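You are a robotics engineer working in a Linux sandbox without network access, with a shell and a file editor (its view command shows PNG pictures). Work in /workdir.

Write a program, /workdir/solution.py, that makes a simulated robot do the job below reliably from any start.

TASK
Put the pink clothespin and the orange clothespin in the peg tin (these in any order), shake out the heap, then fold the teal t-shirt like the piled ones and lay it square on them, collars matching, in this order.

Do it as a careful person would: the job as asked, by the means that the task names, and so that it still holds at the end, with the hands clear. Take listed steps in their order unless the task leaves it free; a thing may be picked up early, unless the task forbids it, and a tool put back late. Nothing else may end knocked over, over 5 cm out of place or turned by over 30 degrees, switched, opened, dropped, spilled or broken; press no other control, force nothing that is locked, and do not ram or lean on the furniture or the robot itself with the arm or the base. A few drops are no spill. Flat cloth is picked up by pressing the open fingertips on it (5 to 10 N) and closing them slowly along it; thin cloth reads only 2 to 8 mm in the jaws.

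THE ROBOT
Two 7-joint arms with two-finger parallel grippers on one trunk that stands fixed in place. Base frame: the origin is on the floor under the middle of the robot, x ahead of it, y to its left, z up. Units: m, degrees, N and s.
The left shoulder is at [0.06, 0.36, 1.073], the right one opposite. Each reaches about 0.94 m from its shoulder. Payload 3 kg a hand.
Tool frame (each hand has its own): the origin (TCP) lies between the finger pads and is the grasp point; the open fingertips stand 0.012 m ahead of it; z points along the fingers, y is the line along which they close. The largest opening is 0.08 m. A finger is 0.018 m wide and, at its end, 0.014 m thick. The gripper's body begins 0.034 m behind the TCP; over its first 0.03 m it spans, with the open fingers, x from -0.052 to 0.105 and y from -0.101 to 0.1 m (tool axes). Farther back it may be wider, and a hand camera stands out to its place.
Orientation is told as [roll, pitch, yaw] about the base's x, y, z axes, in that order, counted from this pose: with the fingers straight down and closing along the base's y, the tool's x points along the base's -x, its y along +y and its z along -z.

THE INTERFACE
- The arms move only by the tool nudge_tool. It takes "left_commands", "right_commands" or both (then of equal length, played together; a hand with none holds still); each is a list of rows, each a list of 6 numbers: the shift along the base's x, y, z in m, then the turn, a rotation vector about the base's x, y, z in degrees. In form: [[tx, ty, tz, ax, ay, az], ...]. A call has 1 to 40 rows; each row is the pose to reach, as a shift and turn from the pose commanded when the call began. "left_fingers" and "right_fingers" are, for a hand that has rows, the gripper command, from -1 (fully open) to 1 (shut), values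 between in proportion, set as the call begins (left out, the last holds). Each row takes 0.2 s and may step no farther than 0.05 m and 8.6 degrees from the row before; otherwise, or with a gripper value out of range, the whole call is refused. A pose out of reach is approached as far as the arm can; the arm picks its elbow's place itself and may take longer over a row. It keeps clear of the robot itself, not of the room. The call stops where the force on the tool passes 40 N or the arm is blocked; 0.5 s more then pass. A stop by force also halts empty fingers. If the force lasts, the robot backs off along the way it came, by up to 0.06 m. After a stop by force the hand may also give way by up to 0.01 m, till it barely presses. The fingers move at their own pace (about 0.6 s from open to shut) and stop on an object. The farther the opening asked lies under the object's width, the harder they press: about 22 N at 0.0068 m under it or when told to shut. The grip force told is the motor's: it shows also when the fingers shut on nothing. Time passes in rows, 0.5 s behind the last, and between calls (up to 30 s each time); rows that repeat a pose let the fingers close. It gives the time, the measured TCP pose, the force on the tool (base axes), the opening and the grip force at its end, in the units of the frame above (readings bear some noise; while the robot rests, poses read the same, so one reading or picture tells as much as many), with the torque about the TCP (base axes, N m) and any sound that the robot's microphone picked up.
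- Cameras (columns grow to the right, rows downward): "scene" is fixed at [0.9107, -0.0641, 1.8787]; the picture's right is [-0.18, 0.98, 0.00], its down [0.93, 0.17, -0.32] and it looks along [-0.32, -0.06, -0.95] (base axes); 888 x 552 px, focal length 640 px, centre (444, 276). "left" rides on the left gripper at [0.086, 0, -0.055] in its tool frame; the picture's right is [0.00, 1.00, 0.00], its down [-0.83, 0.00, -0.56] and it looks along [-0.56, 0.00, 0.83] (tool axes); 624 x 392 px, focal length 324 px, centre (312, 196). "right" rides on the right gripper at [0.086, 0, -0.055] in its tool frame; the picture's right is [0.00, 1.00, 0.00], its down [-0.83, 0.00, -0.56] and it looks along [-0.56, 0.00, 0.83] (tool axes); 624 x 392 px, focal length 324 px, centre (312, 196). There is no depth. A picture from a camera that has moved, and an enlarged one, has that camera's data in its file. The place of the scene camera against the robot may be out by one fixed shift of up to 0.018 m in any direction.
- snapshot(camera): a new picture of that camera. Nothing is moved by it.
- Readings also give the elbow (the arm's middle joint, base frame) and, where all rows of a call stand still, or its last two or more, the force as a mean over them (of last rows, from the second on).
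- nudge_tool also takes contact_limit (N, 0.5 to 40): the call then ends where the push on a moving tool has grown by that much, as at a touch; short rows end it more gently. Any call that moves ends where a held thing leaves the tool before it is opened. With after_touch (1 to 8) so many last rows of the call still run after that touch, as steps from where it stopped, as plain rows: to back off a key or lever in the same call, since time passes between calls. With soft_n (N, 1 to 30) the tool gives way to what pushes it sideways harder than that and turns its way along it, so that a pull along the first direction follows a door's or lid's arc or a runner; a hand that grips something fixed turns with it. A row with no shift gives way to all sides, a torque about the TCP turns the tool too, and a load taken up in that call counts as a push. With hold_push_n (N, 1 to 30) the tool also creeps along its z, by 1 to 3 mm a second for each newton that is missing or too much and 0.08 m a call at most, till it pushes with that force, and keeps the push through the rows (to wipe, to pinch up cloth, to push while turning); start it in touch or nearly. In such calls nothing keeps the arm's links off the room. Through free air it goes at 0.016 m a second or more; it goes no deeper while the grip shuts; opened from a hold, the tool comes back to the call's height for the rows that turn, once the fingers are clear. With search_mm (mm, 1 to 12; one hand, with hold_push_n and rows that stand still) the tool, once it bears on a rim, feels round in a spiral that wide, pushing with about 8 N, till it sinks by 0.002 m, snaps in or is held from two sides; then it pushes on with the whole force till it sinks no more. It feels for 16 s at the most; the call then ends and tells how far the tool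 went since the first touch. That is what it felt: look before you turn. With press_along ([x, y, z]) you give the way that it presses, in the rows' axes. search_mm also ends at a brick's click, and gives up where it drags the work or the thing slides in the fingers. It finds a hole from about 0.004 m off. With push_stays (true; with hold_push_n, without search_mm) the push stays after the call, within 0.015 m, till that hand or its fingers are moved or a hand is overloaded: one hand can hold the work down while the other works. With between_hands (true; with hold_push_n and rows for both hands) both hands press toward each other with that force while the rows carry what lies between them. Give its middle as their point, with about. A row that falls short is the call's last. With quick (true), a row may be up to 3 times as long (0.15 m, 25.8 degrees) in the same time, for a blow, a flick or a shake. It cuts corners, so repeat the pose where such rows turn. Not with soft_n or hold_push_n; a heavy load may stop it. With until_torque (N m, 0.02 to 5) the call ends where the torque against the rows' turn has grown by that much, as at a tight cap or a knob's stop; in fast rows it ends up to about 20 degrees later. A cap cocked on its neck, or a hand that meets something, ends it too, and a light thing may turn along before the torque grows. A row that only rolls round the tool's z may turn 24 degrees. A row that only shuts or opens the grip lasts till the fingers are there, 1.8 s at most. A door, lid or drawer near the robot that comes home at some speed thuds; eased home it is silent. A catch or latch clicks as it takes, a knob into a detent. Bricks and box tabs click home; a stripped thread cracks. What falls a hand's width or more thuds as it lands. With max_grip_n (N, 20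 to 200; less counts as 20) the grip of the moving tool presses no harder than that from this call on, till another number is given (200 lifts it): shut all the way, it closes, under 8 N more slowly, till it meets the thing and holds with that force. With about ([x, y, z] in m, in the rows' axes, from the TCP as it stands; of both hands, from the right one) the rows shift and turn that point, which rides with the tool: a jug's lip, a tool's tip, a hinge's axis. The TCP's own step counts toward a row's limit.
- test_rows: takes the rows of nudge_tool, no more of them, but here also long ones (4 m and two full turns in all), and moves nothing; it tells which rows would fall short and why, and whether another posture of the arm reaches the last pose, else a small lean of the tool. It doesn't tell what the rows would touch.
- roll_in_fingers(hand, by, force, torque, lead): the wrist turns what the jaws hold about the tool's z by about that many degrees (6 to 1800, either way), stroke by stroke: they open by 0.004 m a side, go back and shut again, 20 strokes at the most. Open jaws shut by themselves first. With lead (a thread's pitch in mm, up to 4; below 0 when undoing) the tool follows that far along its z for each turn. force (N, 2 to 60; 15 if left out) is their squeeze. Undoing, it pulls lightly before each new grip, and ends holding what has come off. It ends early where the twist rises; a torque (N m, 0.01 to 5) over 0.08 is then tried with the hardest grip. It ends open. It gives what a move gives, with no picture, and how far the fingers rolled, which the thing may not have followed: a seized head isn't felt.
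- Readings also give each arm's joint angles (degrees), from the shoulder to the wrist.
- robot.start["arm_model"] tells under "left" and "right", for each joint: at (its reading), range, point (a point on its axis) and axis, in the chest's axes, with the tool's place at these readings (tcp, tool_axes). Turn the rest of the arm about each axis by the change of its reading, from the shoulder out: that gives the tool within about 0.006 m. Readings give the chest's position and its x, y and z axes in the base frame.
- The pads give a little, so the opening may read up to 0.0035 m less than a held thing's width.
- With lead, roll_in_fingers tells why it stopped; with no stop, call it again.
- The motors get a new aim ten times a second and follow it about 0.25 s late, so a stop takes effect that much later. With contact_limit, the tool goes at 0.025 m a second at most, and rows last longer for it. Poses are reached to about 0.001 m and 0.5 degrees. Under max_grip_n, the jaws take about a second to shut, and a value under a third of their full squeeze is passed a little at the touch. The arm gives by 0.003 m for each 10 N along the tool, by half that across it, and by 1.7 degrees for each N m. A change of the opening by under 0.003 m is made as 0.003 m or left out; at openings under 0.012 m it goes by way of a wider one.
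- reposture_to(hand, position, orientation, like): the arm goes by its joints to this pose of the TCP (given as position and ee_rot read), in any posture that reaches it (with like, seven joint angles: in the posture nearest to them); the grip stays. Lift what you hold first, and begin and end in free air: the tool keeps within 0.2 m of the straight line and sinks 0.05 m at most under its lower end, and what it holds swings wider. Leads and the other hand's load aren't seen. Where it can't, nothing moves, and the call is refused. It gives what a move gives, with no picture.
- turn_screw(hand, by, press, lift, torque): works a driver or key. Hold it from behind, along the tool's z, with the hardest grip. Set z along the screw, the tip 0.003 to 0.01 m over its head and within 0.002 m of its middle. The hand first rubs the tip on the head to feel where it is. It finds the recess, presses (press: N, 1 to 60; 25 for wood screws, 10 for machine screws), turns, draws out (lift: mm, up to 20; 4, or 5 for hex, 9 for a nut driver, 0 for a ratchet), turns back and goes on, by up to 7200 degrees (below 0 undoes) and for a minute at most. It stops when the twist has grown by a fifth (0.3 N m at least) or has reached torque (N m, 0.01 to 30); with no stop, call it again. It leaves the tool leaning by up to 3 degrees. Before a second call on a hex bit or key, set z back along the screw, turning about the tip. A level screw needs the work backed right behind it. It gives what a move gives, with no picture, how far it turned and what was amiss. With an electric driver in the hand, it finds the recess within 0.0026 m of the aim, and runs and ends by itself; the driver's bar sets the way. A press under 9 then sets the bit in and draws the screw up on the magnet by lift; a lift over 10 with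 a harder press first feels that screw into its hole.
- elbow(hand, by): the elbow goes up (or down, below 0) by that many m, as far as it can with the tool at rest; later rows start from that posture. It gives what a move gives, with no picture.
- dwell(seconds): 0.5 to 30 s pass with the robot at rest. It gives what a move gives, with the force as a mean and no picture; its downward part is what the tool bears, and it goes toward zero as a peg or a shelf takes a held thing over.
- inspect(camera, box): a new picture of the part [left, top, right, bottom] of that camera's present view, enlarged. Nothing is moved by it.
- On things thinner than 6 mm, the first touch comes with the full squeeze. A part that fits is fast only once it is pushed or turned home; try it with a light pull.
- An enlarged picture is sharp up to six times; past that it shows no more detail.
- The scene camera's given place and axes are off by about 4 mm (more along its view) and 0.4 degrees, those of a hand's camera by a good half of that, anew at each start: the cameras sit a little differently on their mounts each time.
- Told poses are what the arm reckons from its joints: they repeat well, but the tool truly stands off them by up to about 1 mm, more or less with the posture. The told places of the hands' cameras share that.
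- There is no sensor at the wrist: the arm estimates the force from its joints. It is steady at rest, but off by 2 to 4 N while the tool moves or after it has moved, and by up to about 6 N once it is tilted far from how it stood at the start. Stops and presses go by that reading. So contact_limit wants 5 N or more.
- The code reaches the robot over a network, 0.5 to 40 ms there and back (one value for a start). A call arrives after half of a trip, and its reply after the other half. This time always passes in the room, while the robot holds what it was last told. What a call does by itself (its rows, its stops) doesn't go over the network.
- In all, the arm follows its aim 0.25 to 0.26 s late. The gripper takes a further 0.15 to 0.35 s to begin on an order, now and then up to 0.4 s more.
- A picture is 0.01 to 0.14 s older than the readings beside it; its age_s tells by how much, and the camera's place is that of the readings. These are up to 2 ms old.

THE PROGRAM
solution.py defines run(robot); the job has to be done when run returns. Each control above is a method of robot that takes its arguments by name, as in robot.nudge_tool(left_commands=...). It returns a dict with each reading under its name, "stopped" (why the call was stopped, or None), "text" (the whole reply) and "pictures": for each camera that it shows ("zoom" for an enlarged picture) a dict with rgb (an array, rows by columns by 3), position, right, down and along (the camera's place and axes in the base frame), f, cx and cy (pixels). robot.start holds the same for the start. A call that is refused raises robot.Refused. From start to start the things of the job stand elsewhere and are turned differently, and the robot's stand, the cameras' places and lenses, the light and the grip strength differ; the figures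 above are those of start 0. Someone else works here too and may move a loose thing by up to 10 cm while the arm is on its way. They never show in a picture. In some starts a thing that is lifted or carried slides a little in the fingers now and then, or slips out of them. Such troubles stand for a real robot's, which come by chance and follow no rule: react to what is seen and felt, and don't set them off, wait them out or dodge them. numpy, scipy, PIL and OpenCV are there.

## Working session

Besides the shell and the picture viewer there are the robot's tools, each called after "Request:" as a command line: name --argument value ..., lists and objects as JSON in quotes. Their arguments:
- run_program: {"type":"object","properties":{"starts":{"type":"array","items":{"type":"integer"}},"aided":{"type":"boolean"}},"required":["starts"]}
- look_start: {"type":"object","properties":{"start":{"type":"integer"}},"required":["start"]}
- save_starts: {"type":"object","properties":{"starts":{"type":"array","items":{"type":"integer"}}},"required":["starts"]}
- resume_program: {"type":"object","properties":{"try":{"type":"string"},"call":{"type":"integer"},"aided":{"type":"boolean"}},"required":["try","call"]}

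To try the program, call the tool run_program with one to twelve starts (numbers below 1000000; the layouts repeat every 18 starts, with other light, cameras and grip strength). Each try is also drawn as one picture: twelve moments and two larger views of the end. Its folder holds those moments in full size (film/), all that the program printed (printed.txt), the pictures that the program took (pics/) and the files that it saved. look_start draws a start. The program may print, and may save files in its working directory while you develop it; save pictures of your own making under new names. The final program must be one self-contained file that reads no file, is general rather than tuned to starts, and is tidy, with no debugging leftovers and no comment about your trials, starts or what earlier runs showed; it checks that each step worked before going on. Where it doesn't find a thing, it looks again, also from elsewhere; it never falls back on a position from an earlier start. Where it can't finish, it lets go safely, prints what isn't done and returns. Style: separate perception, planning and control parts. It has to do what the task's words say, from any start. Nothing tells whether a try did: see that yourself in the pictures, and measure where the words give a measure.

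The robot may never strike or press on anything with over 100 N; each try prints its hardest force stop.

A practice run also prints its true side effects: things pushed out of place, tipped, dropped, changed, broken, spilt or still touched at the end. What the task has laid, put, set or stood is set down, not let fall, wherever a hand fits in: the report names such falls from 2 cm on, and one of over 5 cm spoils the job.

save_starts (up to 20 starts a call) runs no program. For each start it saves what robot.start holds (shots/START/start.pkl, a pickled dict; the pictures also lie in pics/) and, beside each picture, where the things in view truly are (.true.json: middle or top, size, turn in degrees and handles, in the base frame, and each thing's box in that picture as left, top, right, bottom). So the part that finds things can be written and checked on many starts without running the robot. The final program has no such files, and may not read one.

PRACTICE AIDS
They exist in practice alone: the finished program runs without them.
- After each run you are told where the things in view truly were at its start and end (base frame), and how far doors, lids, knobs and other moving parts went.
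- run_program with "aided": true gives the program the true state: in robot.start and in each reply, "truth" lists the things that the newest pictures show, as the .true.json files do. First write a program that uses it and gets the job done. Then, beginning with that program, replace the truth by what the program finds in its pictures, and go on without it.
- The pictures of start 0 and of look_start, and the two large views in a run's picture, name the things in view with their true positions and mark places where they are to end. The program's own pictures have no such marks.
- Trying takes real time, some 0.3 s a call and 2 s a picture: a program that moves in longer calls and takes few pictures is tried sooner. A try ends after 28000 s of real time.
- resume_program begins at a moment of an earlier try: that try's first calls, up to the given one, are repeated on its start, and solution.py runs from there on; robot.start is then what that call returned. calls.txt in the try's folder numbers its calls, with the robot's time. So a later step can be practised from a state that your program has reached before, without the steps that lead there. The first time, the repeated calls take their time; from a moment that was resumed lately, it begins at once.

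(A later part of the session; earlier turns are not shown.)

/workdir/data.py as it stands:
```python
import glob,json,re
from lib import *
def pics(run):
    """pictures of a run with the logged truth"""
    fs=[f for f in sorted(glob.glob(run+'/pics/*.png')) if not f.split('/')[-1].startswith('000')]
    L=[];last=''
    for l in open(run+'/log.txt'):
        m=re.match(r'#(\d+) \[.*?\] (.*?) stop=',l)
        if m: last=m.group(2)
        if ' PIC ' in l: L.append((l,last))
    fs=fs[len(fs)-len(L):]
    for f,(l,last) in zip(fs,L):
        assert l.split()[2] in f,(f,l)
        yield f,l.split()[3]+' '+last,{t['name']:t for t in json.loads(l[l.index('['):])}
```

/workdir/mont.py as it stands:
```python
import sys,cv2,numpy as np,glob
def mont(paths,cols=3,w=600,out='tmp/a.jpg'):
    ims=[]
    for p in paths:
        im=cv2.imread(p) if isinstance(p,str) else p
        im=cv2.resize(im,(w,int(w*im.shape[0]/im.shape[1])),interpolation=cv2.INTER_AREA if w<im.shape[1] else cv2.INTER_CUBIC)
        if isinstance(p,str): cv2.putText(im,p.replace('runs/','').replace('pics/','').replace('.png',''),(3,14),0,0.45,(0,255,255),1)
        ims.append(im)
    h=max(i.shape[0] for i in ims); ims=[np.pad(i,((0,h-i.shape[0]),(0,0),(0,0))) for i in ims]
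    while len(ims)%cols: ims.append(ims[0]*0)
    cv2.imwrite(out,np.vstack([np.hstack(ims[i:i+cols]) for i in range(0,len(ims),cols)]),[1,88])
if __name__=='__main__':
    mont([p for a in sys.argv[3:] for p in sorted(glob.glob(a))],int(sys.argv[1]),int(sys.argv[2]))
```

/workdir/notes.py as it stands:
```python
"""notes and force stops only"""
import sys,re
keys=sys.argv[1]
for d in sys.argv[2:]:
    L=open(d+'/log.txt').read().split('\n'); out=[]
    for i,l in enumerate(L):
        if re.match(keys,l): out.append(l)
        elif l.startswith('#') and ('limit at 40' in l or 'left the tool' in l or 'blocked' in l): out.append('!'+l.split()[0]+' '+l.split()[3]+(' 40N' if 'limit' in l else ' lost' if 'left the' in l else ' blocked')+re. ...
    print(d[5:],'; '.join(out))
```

View /workdir/tmp/a2.jpg

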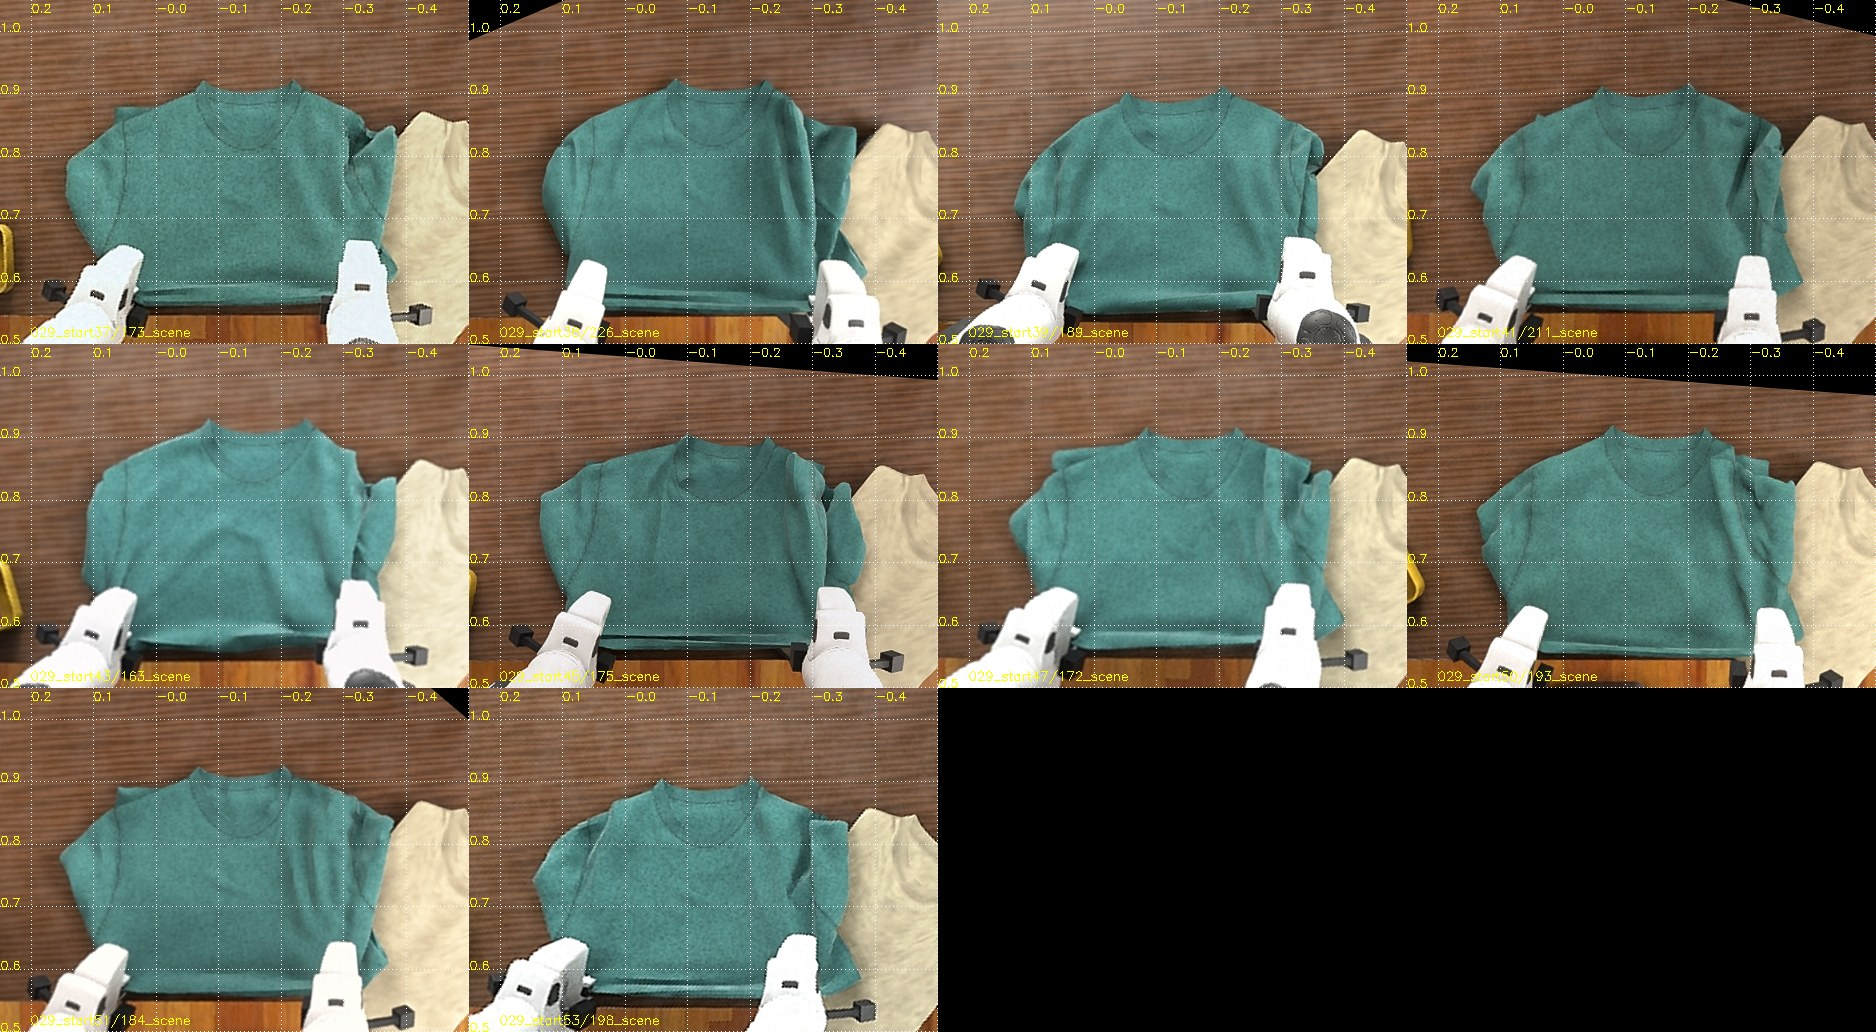

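View /workdir/tmp/a3.jpg

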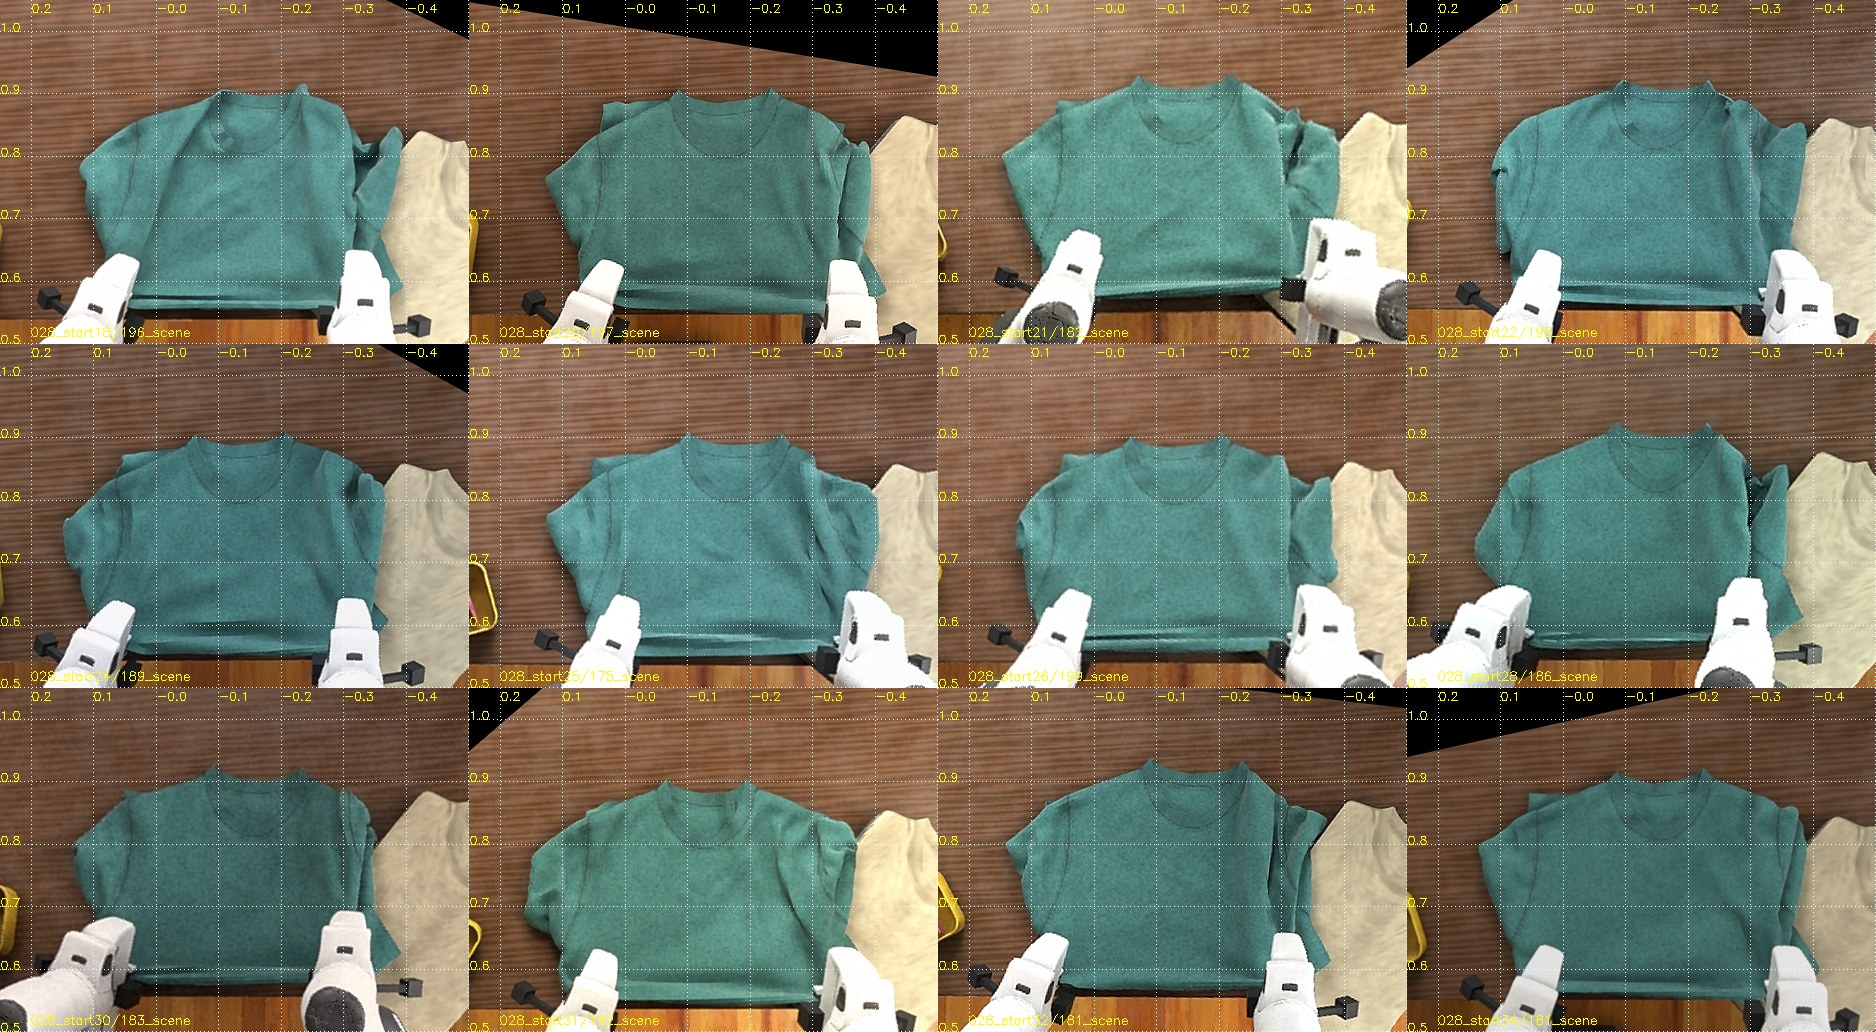

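```bash
cd /workdir && python fin.py '029_*' 'look_from.*check_fold' right 0 0.001 4 && cp tmp/a.jpg tmp/a1.jpg;  python fin.py '028_*' 'look_from.*check_fold' right 0 0.001 4 && cp tmp/a.jpg tmp/a2.jpg; python notes.py 'GAP|HOLD|SPAN|FOLDEDGE|ENDGAP|EDGES|PILEAT' runs/028_start* | sed 's/.*FOLDEDGE/FE/' | cut -c1-300; python notes.py 'GAP|HOLD|SPAN|FOLDEDGE|ENDGAP|EDGES|PILEAT' runs/029_start* | sed 's/.*FOLDEDGE/FE/' | cut -c1-300
```

```text
FE [0.572, 0.0555] -0.012 -0.08; GAP l 0.0038; GAP r 0.0054; GAP r 0.007; ENDGAP 0.0064 0.3211 -0.1436 -1.9852; SPAN 0.2453; PILEAT [0.6454, -0.4203] -41.7295; HOLD 0.0035 0.0061; EDGES 0.0249 0.0051
FE [0.5723, 0.0453] -0.018 -0.064; GAP l 0.0042; GAP r 0.0051; GAP r 0.0072; ENDGAP 0.0066 0.3124 -0.1217 -1.219; SPAN 0.2454; PILEAT [0.6653, -0.4344] -40.6013; HOLD 0.0036 0.0066; EDGES 0.0173 0.0048
FE [0.5729, 0.0539] -0.012 -0.062; GAP l 0.0043; GAP r 0.0071; ENDGAP 0.0071 0.3217 -0.1279 -3.3984; SPAN 0.2471; PILEAT [0.649, -0.4286] -41.6335; HOLD 0.004 0.0068; EDGES 0.0154 0.0033
FE [0.5721, 0.0508] -0.014 -0.072; GAP l 0.0042; GAP r 0.0053; GAP r 0.0064; ENDGAP 0.0064 0.3143 -0.14 -4.5117; SPAN 0.246; PILEAT [0.6547, -0.4222] -39.6991; HOLD 0.0039 0.0063; EDGES 0.0157 0.0116
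FE [0.5715, 0.0478] -0.024 -0.05; GAP l 0.0036; GAP r 0.0053; GAP r 0.0066; ENDGAP 0.0066 0.3219 -0.1413 -0.8054; SPAN 0.2448; PILEAT [0.6594, -0.4213] -36.8699; HOLD 0.003 0.0063; EDGES 0.0175 0.0008
FE [0.5718, 0.048] -0.014 -0.074; GAP l 0.0043; GAP r 0.005; GAP r 0.0064; ENDGAP 0.0058 0.3144 -0.1254 -4.9158; SPAN 0.2453; PILEAT [0.6651, -0.419] -36.5289; HOLD 0.0035 0.0056; EDGES 0.0139 0.0084
FE [0.5726, 0.0434] -0.022 -0.054; GAP l 0.0042; GAP r 0.0069; ENDGAP 0.0069 0.3168 -0.1239 -1.1508; SPAN 0.2455; PILEAT [0.6644, -0.4241] -37.3667; HOLD 0.0036 0.0069; EDGES 0.0218 0.0027
FE [0.573, 0.0496] -0.014 -0.08; GAP l 0.0042; GAP r 0.0072; ENDGAP 0.0072 0.3149 -0.1317 -10.846; SPAN 0.2459; PILEAT [0.6633, -0.4311] -39.2894; HOLD 0.0039 0.0066; EDGES 0.0186 0.0113
FE [0.5729, 0.0494] -0.016 -0.072; GAP l 0.004; GAP r 0.0068; ENDGAP 0.0068 0.3147 -0.1259 -5.799; SPAN 0.2461; PILEAT [0.6629, -0.4381] -39.8056; HOLD 0.0032 0.0065; EDGES 0.0176 0.0088
FE [0.5716, 0.0534] -0.008 -0.068; GAP l 0.0046; GAP r 0.0054; GAP r 0.0065; ENDGAP 0.0065 0.3081 -0.1238 0.1746; SPAN 0.2453; PILEAT [0.6654, -0.4302] -40.0303; HOLD 0.0043 0.0062; EDGES 0.0222 0.0133
FE [0.5732, 0.067] -0.014 -0.072; GAP l 0.0038; GAP r 0.008; ENDGAP 0.008 0.3244 -0.1394 -6.6894; SPAN 0.246; PILEAT [0.6623, -0.4216] -37.1467; HOLD 0.0035 0.0077; EDGES 0.0159 0.005
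FE [0.5715, 0.0467] -0.016 -0.062; GAP l 0.0061; GAP r 0.0051; GAP r 0.0071; ENDGAP 0.0071 0.3178 -0.1289 -0.9211; SPAN 0.2454; PILEAT [0.644, -0.4241] -42.7094; HOLD 0.0051 0.0068; EDGES 0.0216 0.0051
FE [0.5716, 0.0438] -0.02 -0.06; GAP l 0.0053; GAP r 0.0084; ENDGAP 0.0084 0.3288 -0.1289 -3.6983; SPAN 0.2465; PILEAT [0.6635, -0.4345] -39.8636; HOLD 0.0047 0.0068; EDGES 0.0189 0.0177
FE [0.5732, 0.0625] -0.022 -0.086; GAP l 0.0045; GAP r 0.0073; ENDGAP 0.0073 0.3325 -0.1391 -6.7137; SPAN 0.2458; PILEAT [0.6551, -0.4231] -40.2364; HOLD 0.004 0.007; EDGES 0.0171 0.0089
FE [0.5722, 0.0552] -0.02 -0.056; GAP l 0.005; GAP r 0.007; ENDGAP 0.007 0.3269 -0.1271 0.2923; SPAN 0.246; PILEAT [0.6482, -0.4267] -42.6829; HOLD 0.0048 0.0068; EDGES 0.0133 0.0008
FE [0.5727, 0.0443] -0.02 -0.07; GAP l 0.0042; GAP r 0.0063; ENDGAP 0.0063 0.3189 -0.1162 -0.4487; SPAN 0.2465; PILEAT [0.6644, -0.4308] -39.5309; HOLD 0.0039 0.0045; EDGES 0.0255 0.0086
FE [0.5731, 0.0589] -0.012 -0.082; GAP l 0.0053; GAP r 0.0087; ENDGAP 0.0087 0.3208 -0.1384 -6.7103; SPAN 0.2457; PILEAT [0.6593, -0.4179] -39.1737; HOLD 0.0046 0.0076; EDGES 0.0301 0.012
FE [0.5726, 0.0448] -0.018 -0.062; GAP l 0.0044; GAP r 0.0067; ENDGAP 0.0067 0.3143 -0.1568 -8.873; SPAN 0.2464; PILEAT [0.6538, -0.4261] -39.6991; HOLD 0.0041 0.0063; EDGES 0.0101 0.0037
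FE [0.5727, 0.0455] -0.016 -0.062; GAP l 0.0061; GAP r 0.0072; ENDGAP 0.0072 0.3143 -0.1229 -0.6468; SPAN 0.2459; PILEAT [0.6586, -0.4204] -36.8699; HOLD 0.0046 0.004; EDGES 0.0219 0.0095
029_start48 GAP l 0.0084; GAP r 0.0054; HOLD 0.0042 0.0051; GAP l 0.0027; HOLD 0.0024 0.0048
FE [0.5718, 0.0412] -0.012 -0.062; GAP l 0.0034; GAP r 0.0042; GAP r 0.0045; GAP r 0.0067; ENDGAP 0.0067 0.3207 -0.1388 -3.9449; SPAN 0.246; PILEAT [0.6671, -0.4256] -37.875; HOLD 0.0032 0.0065; EDGES 0.0256 0.0088
FE [0.5716, 0.0536] -0.008 -0.066; GAP l 0.0037; GAP r 0.0087; ENDGAP 0.0087 0.3194 -0.1144 -2.3827; SPAN 0.2451; PILEAT [0.6657, -0.4316] -39.2894; HOLD 0.0037 0.0074; EDGES 0.0237 0.0066
029_start52 !#86 slide_pile:876 40Nl
FE [0.5727, 0.0495] -0.014 -0.064; GAP l 0.0038; GAP r 0.0068; ENDGAP 0.0068 0.3111 -0.1212 -1.9185; SPAN 0.2461; PILEAT [0.6601, -0.4223] -36.8699; HOLD 0.0036 0.0065; EDGES 0.0234 0.0079
```

View /workdir/tmp/a1.jpg

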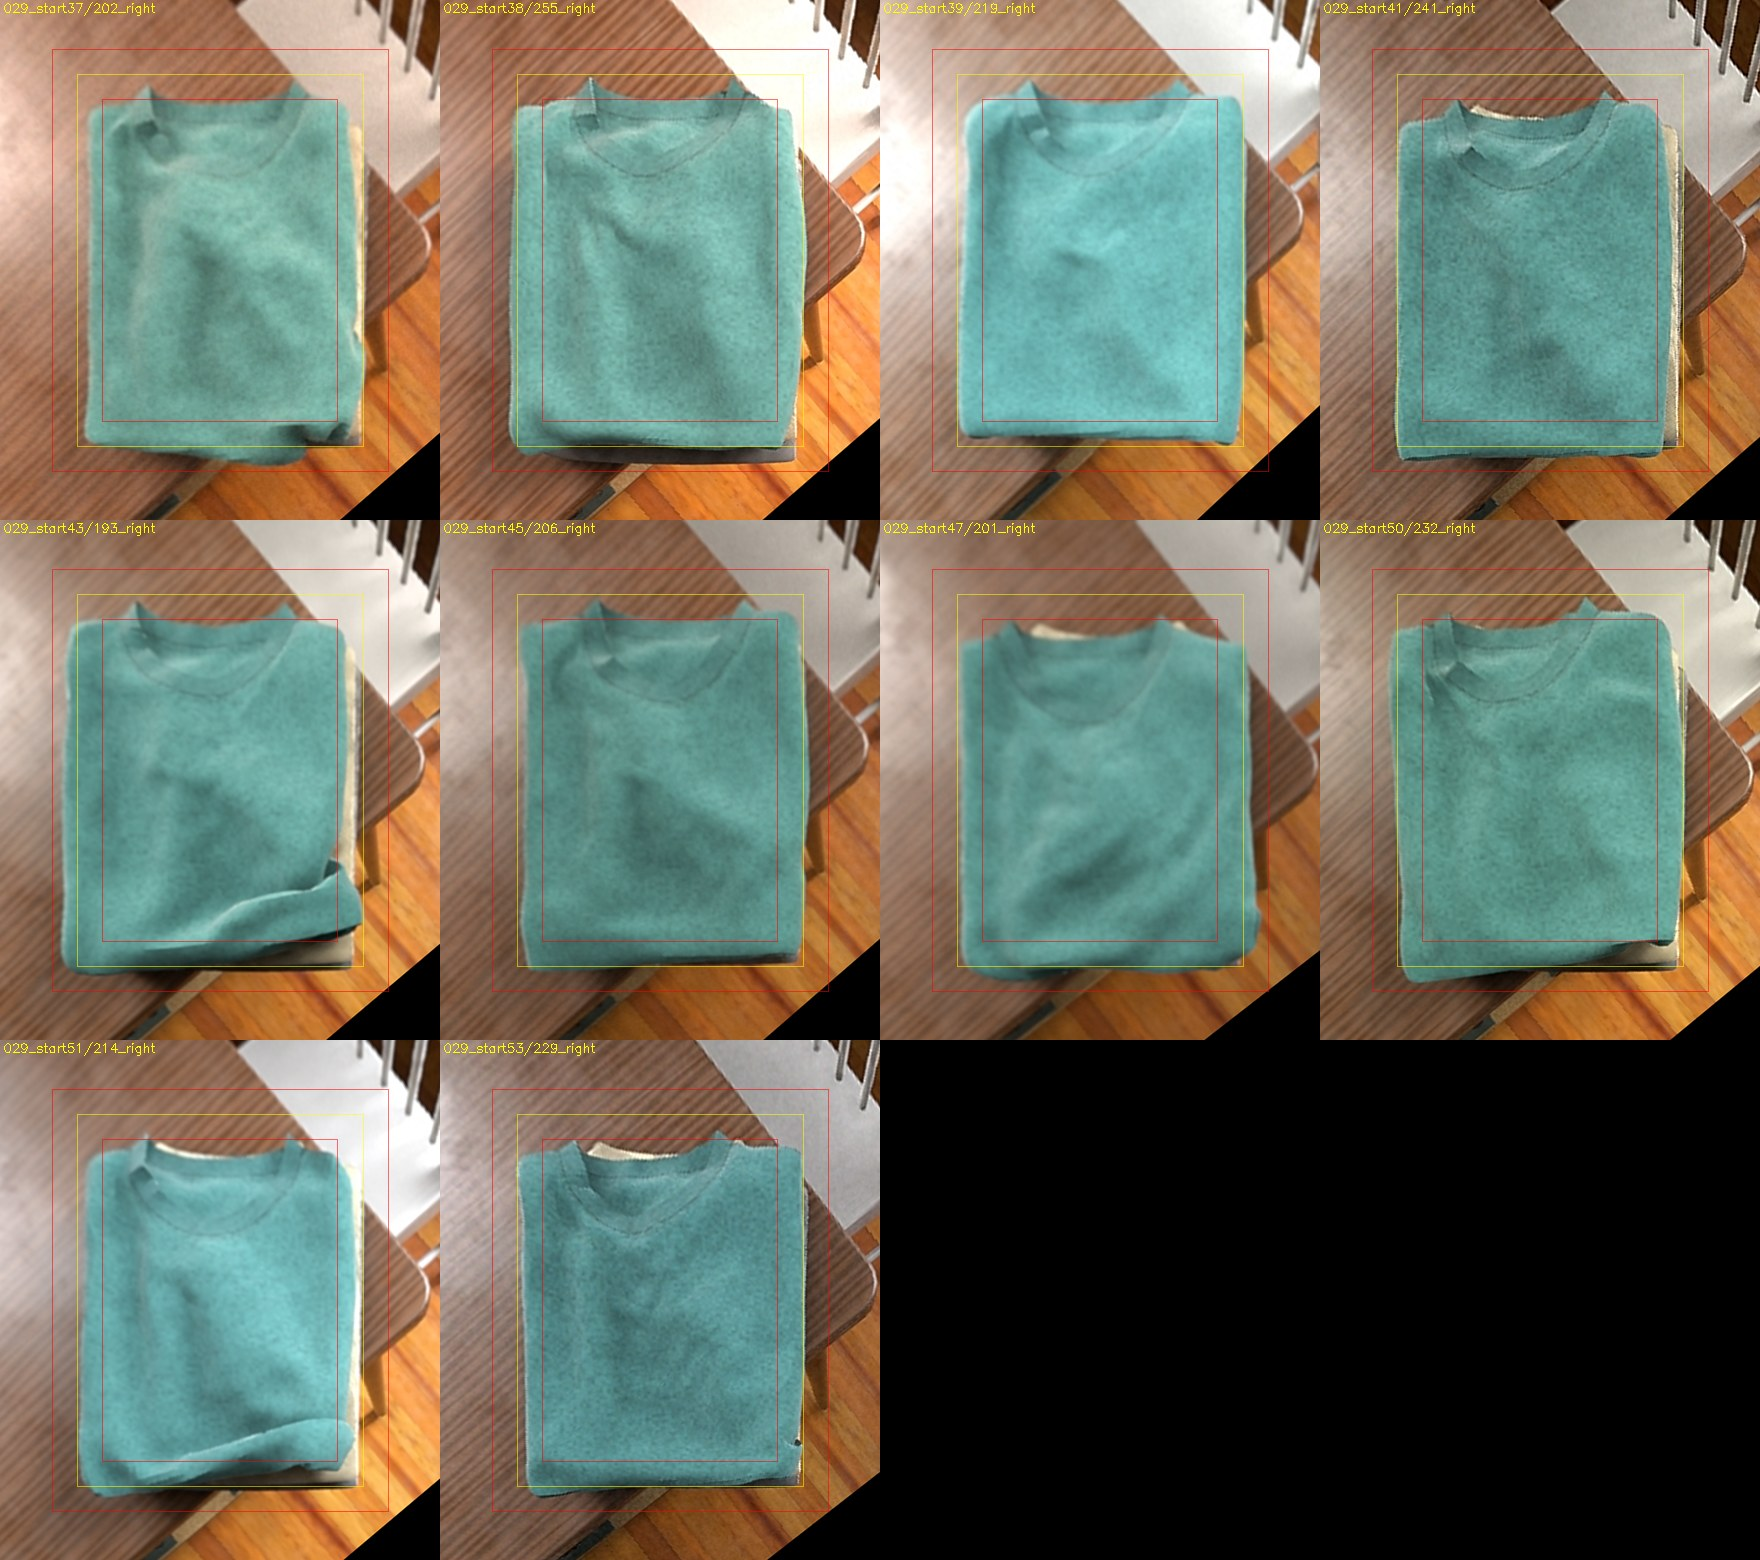

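View /workdir/tmp/a2.jpg

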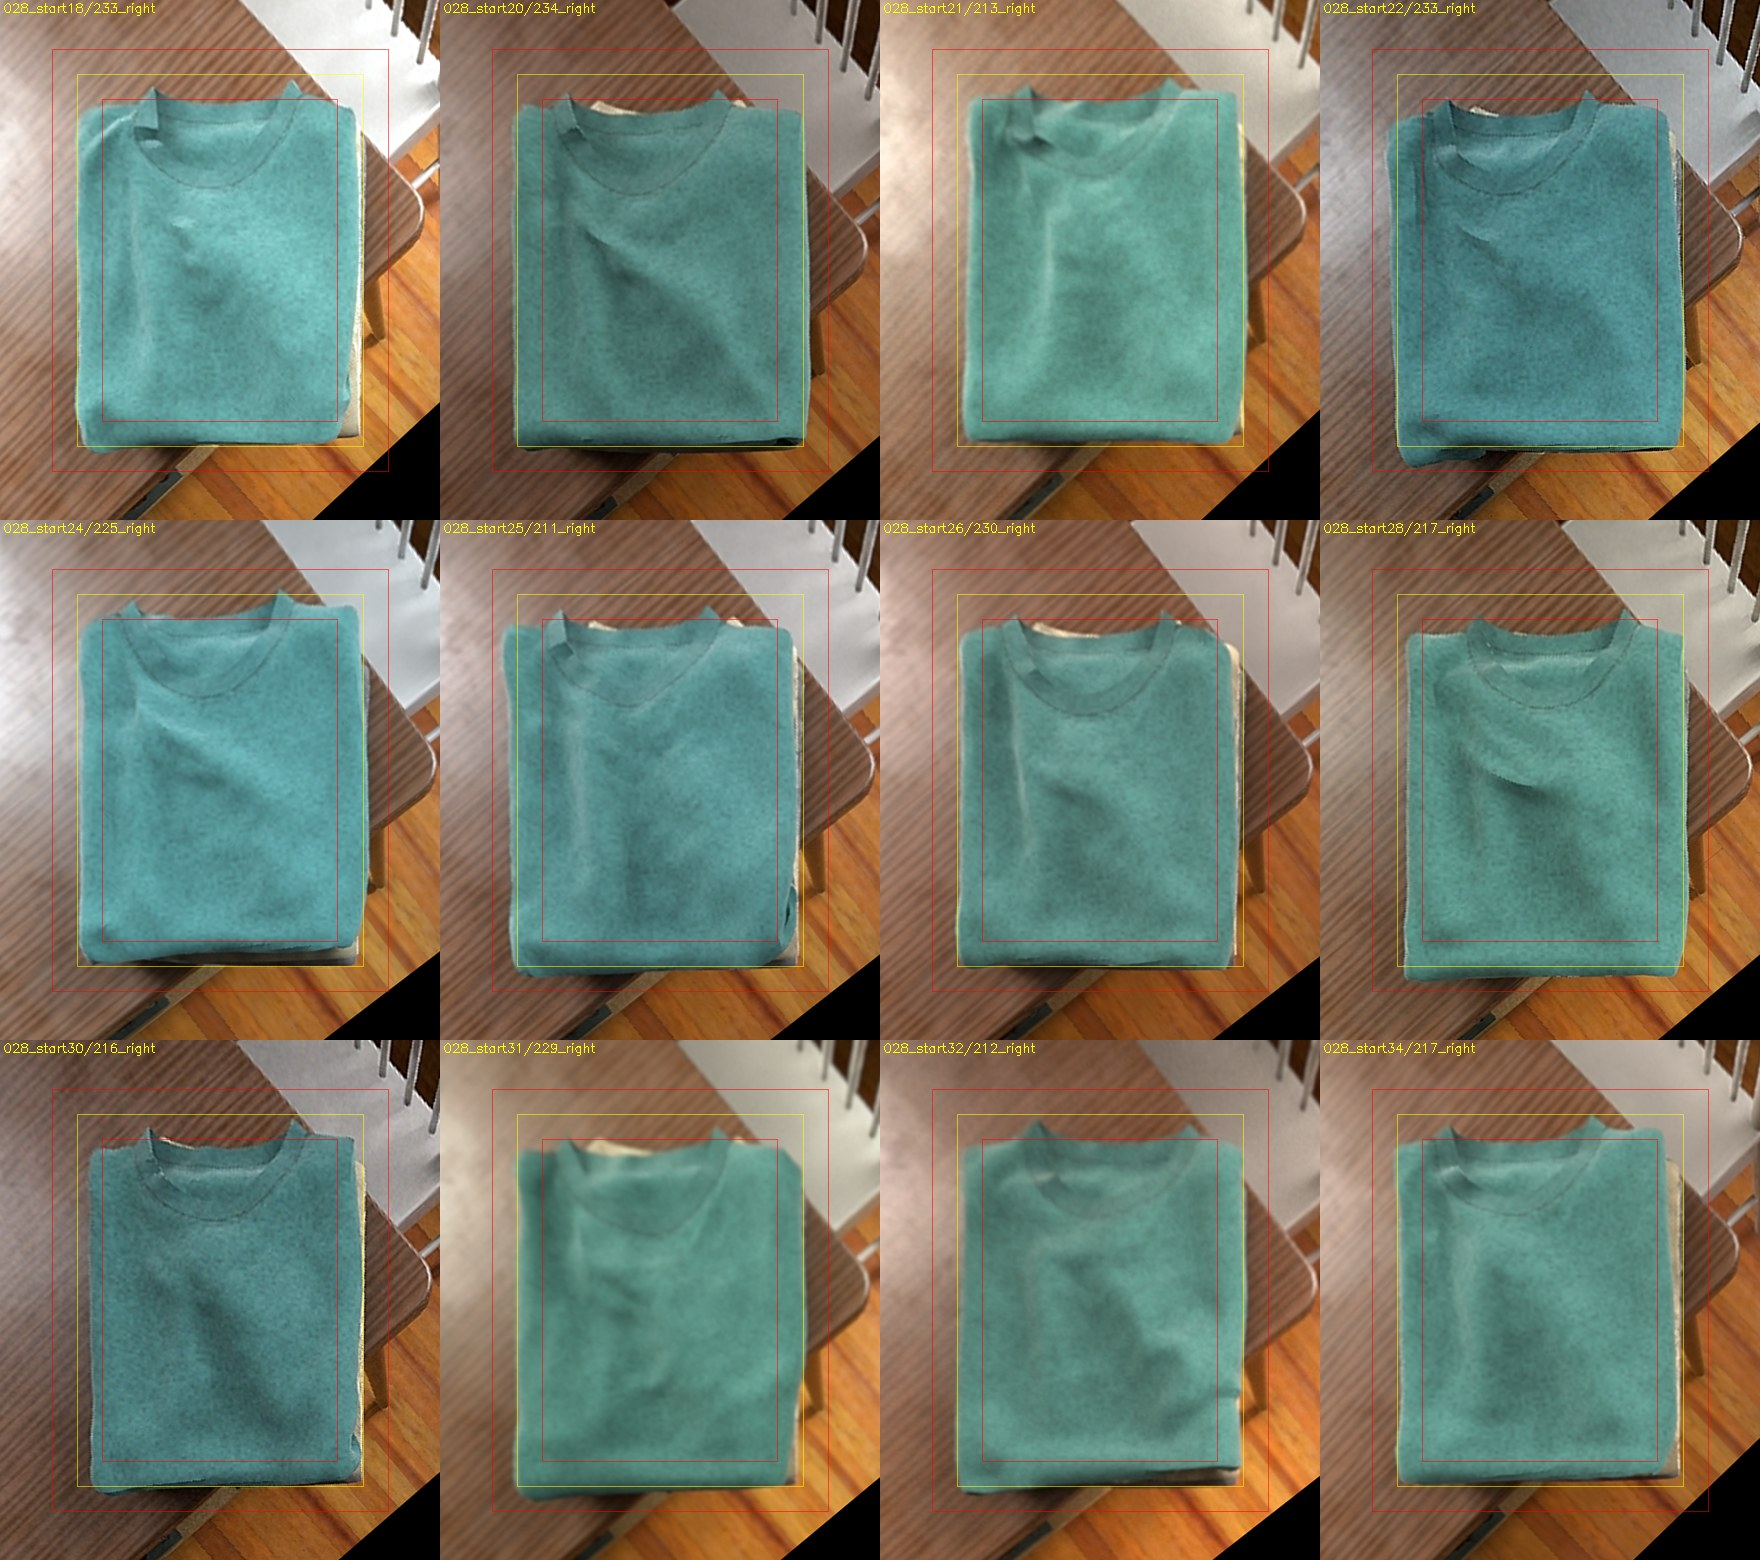

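```bash
cd /workdir && python - <<'E'
from data import pics
from mont import mont
import cv2,re
ims=[]
for run in ['029_start37','029_start43','029_start51','029_start39','028_start32','028_start26']:
    got=[f for f,c,t in pics('runs/'+run) if 'lay_on_pile' in c and 'scene' in f]
    for f in got:
        im=cv2.imread(f)[120:520,20:480]
        im=cv2.resize(im,(460,400))
        cv2.putText(im,f[5:],(3,12),0,0.42,(0,255,255),1); ims.append(im)
mont(ims,4,460)
E
```

```text
(no output)
```

View /workdir/tmp/a.jpg

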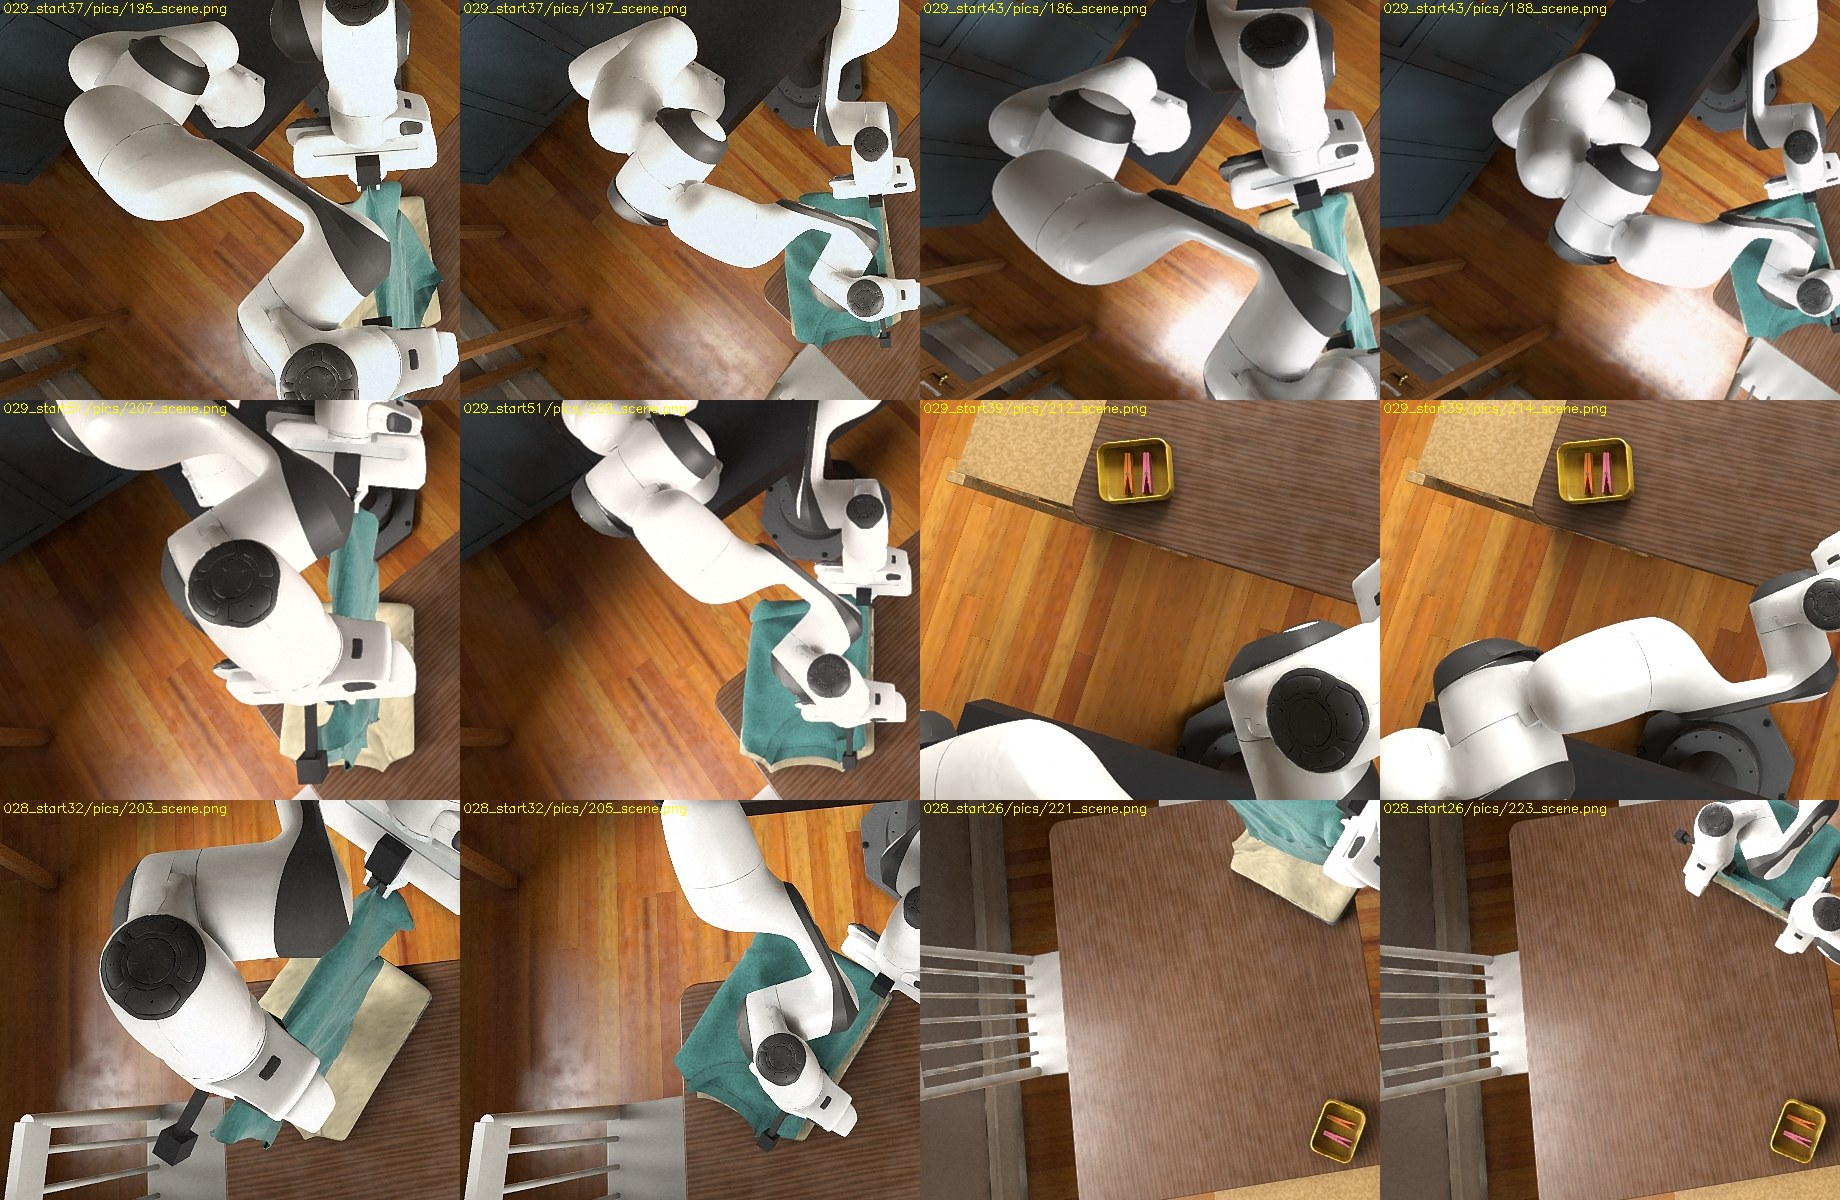

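```bash
cd /workdir && python notes.py 'HOLD|ENDGAP|EDGES' runs/027_start* runs/026_start* | sed -E 's/^(0[0-9]+_start[0-9]+).*ENDGAP/\1 ENDGAP/' | cut -c1-200;  python fin.py '027_*' 'look_from.*check_fold' right 0 0.0013 6; diff old/src027/e_job.py old/src028/e_job.py
```

```text
027_start1 ENDGAP 0.0072 0.3161 -0.1478 -3.0206; EDGES 0.034 0.0054
027_start10 ENDGAP 0.0067 0.3287 -0.1349 -1.8203; !#188 stretch:939 lostl
027_start11 ENDGAP 0.0077 0.3319 -0.1448 -2.9363; EDGES 0.0224 0.0036; !#184 slide_pile:876 40Nr
027_start12 ENDGAP 0.0079 0.3188 -0.1349 -4.211; !#176 stretch:939 lostl
027_start15 ENDGAP 0.0064 0.3195 -0.1416 -2.9646; EDGES 0.0368 0.0011
027_start16 ENDGAP 0.0081 0.3117 -0.1271 -5.4355; EDGES 0.0449 0.0083
027_start17 ENDGAP 0.0065 0.3275 -0.1542 -5.7849; EDGES 0.0234 0.0049
027_start2 ENDGAP 0.0084 0.3454 -0.1594 -4.9325; EDGES 0.0201 0.0179
027_start5 ENDGAP 0.0087 0.3204 -0.126 -3.5245; EDGES 0.0284 0.0016
027_start6 !#128 stretch:939 lostr
027_start7 ENDGAP 0.008 0.3101 -0.1545 -5.9969; EDGES 0.0211 0.0355
027_start9 ENDGAP 0.0059 0.3179 -0.124 -1.1313; EDGES 0.0309 0.0014
026_start0 ENDGAP 0.0074 0.3235 -0.1454
026_start1 ENDGAP 0.0068 0.3413 -0.1662
026_start13 ENDGAP 0.0076 0.3261 -0.1294
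026_start14 ENDGAP 0.0065 0.3176 -0.1346
026_start17 ENDGAP 0.0063 0.3366 -0.1463
026_start2 ENDGAP 0.0061 0.3145 -0.1464
026_start3 ENDGAP 0.0068 0.3322 -0.1454; !#178 slide_pile:795 40Nr
026_start4 ENDGAP 0.0065 0.3281 -0.1445
026_start5 ENDGAP 0.0084 0.3338 -0.146
026_start7 ENDGAP 0.007 0.336 -0.128
026_start8 ENDGAP 0.0073 0.318 -0.1466
026_start9 !#98 pinch:822 40Nr
217c217
<         self.bring_pile(TURNED_PILE, 0.024, 7)
---
>         self.bring_pile(TURNED_PILE, 0.026, 9)
221c221
<             self.bring_pile(self.pile_home, 0.03, 10, find_stack)
---
>             self.bring_pile(self.pile_home, 0.027, 10, find_stack)
233a234,235
>             if arms.position(hand)[2] < TABLE + FINGERTIP + 0.0016:     # on the bare top the fingertips would scrape
>                 arms.travel({hand: [(arms.aim[hand][0] + [0, 0, 0.004], None)]}); note('EASE')
235c237
<                 if not arms.stay([hand], 7, {hand: 0}, max_grip_n=100) and arms.gap(hand) < 0.012:
---
>                 if not arms.stay([hand], 7, {hand: 0}, max_grip_n=20) and arms.gap(hand) < 0.012:
249a252,256
>     def check_hold(self):
>         note('HOLD', self.arms.gap(LEFT), self.arms.gap(RIGHT))
>         if not all(self.arms.holds_cloth(hand) for hand in HANDS):
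>             raise Trouble("the shirt slipped out of the fingers")
> 
251c258
<         """Draw the hands apart till the cloth between them is taut; gives how far apart they are then."""
---
>         """Draw the hands that far apart, or till the cloth is taut; gives how far apart they are then."""
257,258c264
<         if not all(arms.holds_cloth(hand) for hand in HANDS):
<             raise Trouble("the shirt slipped out of the fingers")
---
>         self.check_hold()
308c314
<         span, y = min(self.stretch(0.83) - 0.02, 0.72), -0.385
---
>         span, y = self.stretch(0.73) - 0.012, -0.385
326c332
<         right = left - self.stretch(0.64) + 0.004
---
>         right = left - self.stretch(0.56) + 0.004
333c339
<             if width > 0.42:
---
>             if width > 0.40:
351c357
<         near, far = np.clip(edges + [0.015, -0.015], *(np.array([0.557, 0.895]) - waist.centre[0]) / heading(waist.angle)[0])
---
>         near, far = np.clip(edges + [0.015, -0.015], *(np.array([0.569, 0.895]) - waist.centre[0]) / heading(waist.angle)[0])
356,357c362,363
<         self.pinch(LEFT, waist.point(near), waist.angle - 20, 0.05, 24)
<         self.pinch(RIGHT, waist.point(far), waist.angle + 177, 0.05, 15, TWO_PLIES)
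---
>         self.pinch(LEFT, waist.point(near), waist.angle - 20, 0.055, 24, TWO_PLIES)
>         self.pinch(RIGHT, waist.point(far), waist.angle + 177, 0.055, 15, TWO_PLIES)
372c378
<         span = self.stretch(span + 0.04) - 0.012
---
>         span += 0.028
374a381
>         self.check_hold()
376c383
<         arms.travel(both([hold(0.585, middle, 0.80, rise=0.025), hold(0.572, middle, 0.775, rise=0.04)]), step=0.035)
---
>         arms.travel(both([hold(0.585, middle, 0.80, rise=0.025), hold(0.572, middle, 0.771, rise=0.04)]), step=0.035)
417,418c424,425
<         note('SPAN', span)
<         stages = to_and_fro(pile, self.stretch(span + 0.04) - 0.008, yaws)
---
>         note('SPAN', span); note('PILEAT', pile.centre, pile.angle)
>         stages = to_and_fro(pile, span + 0.008, yaws)
419a427
>         self.check_hold()
438c446
<         for _ in range(4):
---
>         for _ in range(1):
```

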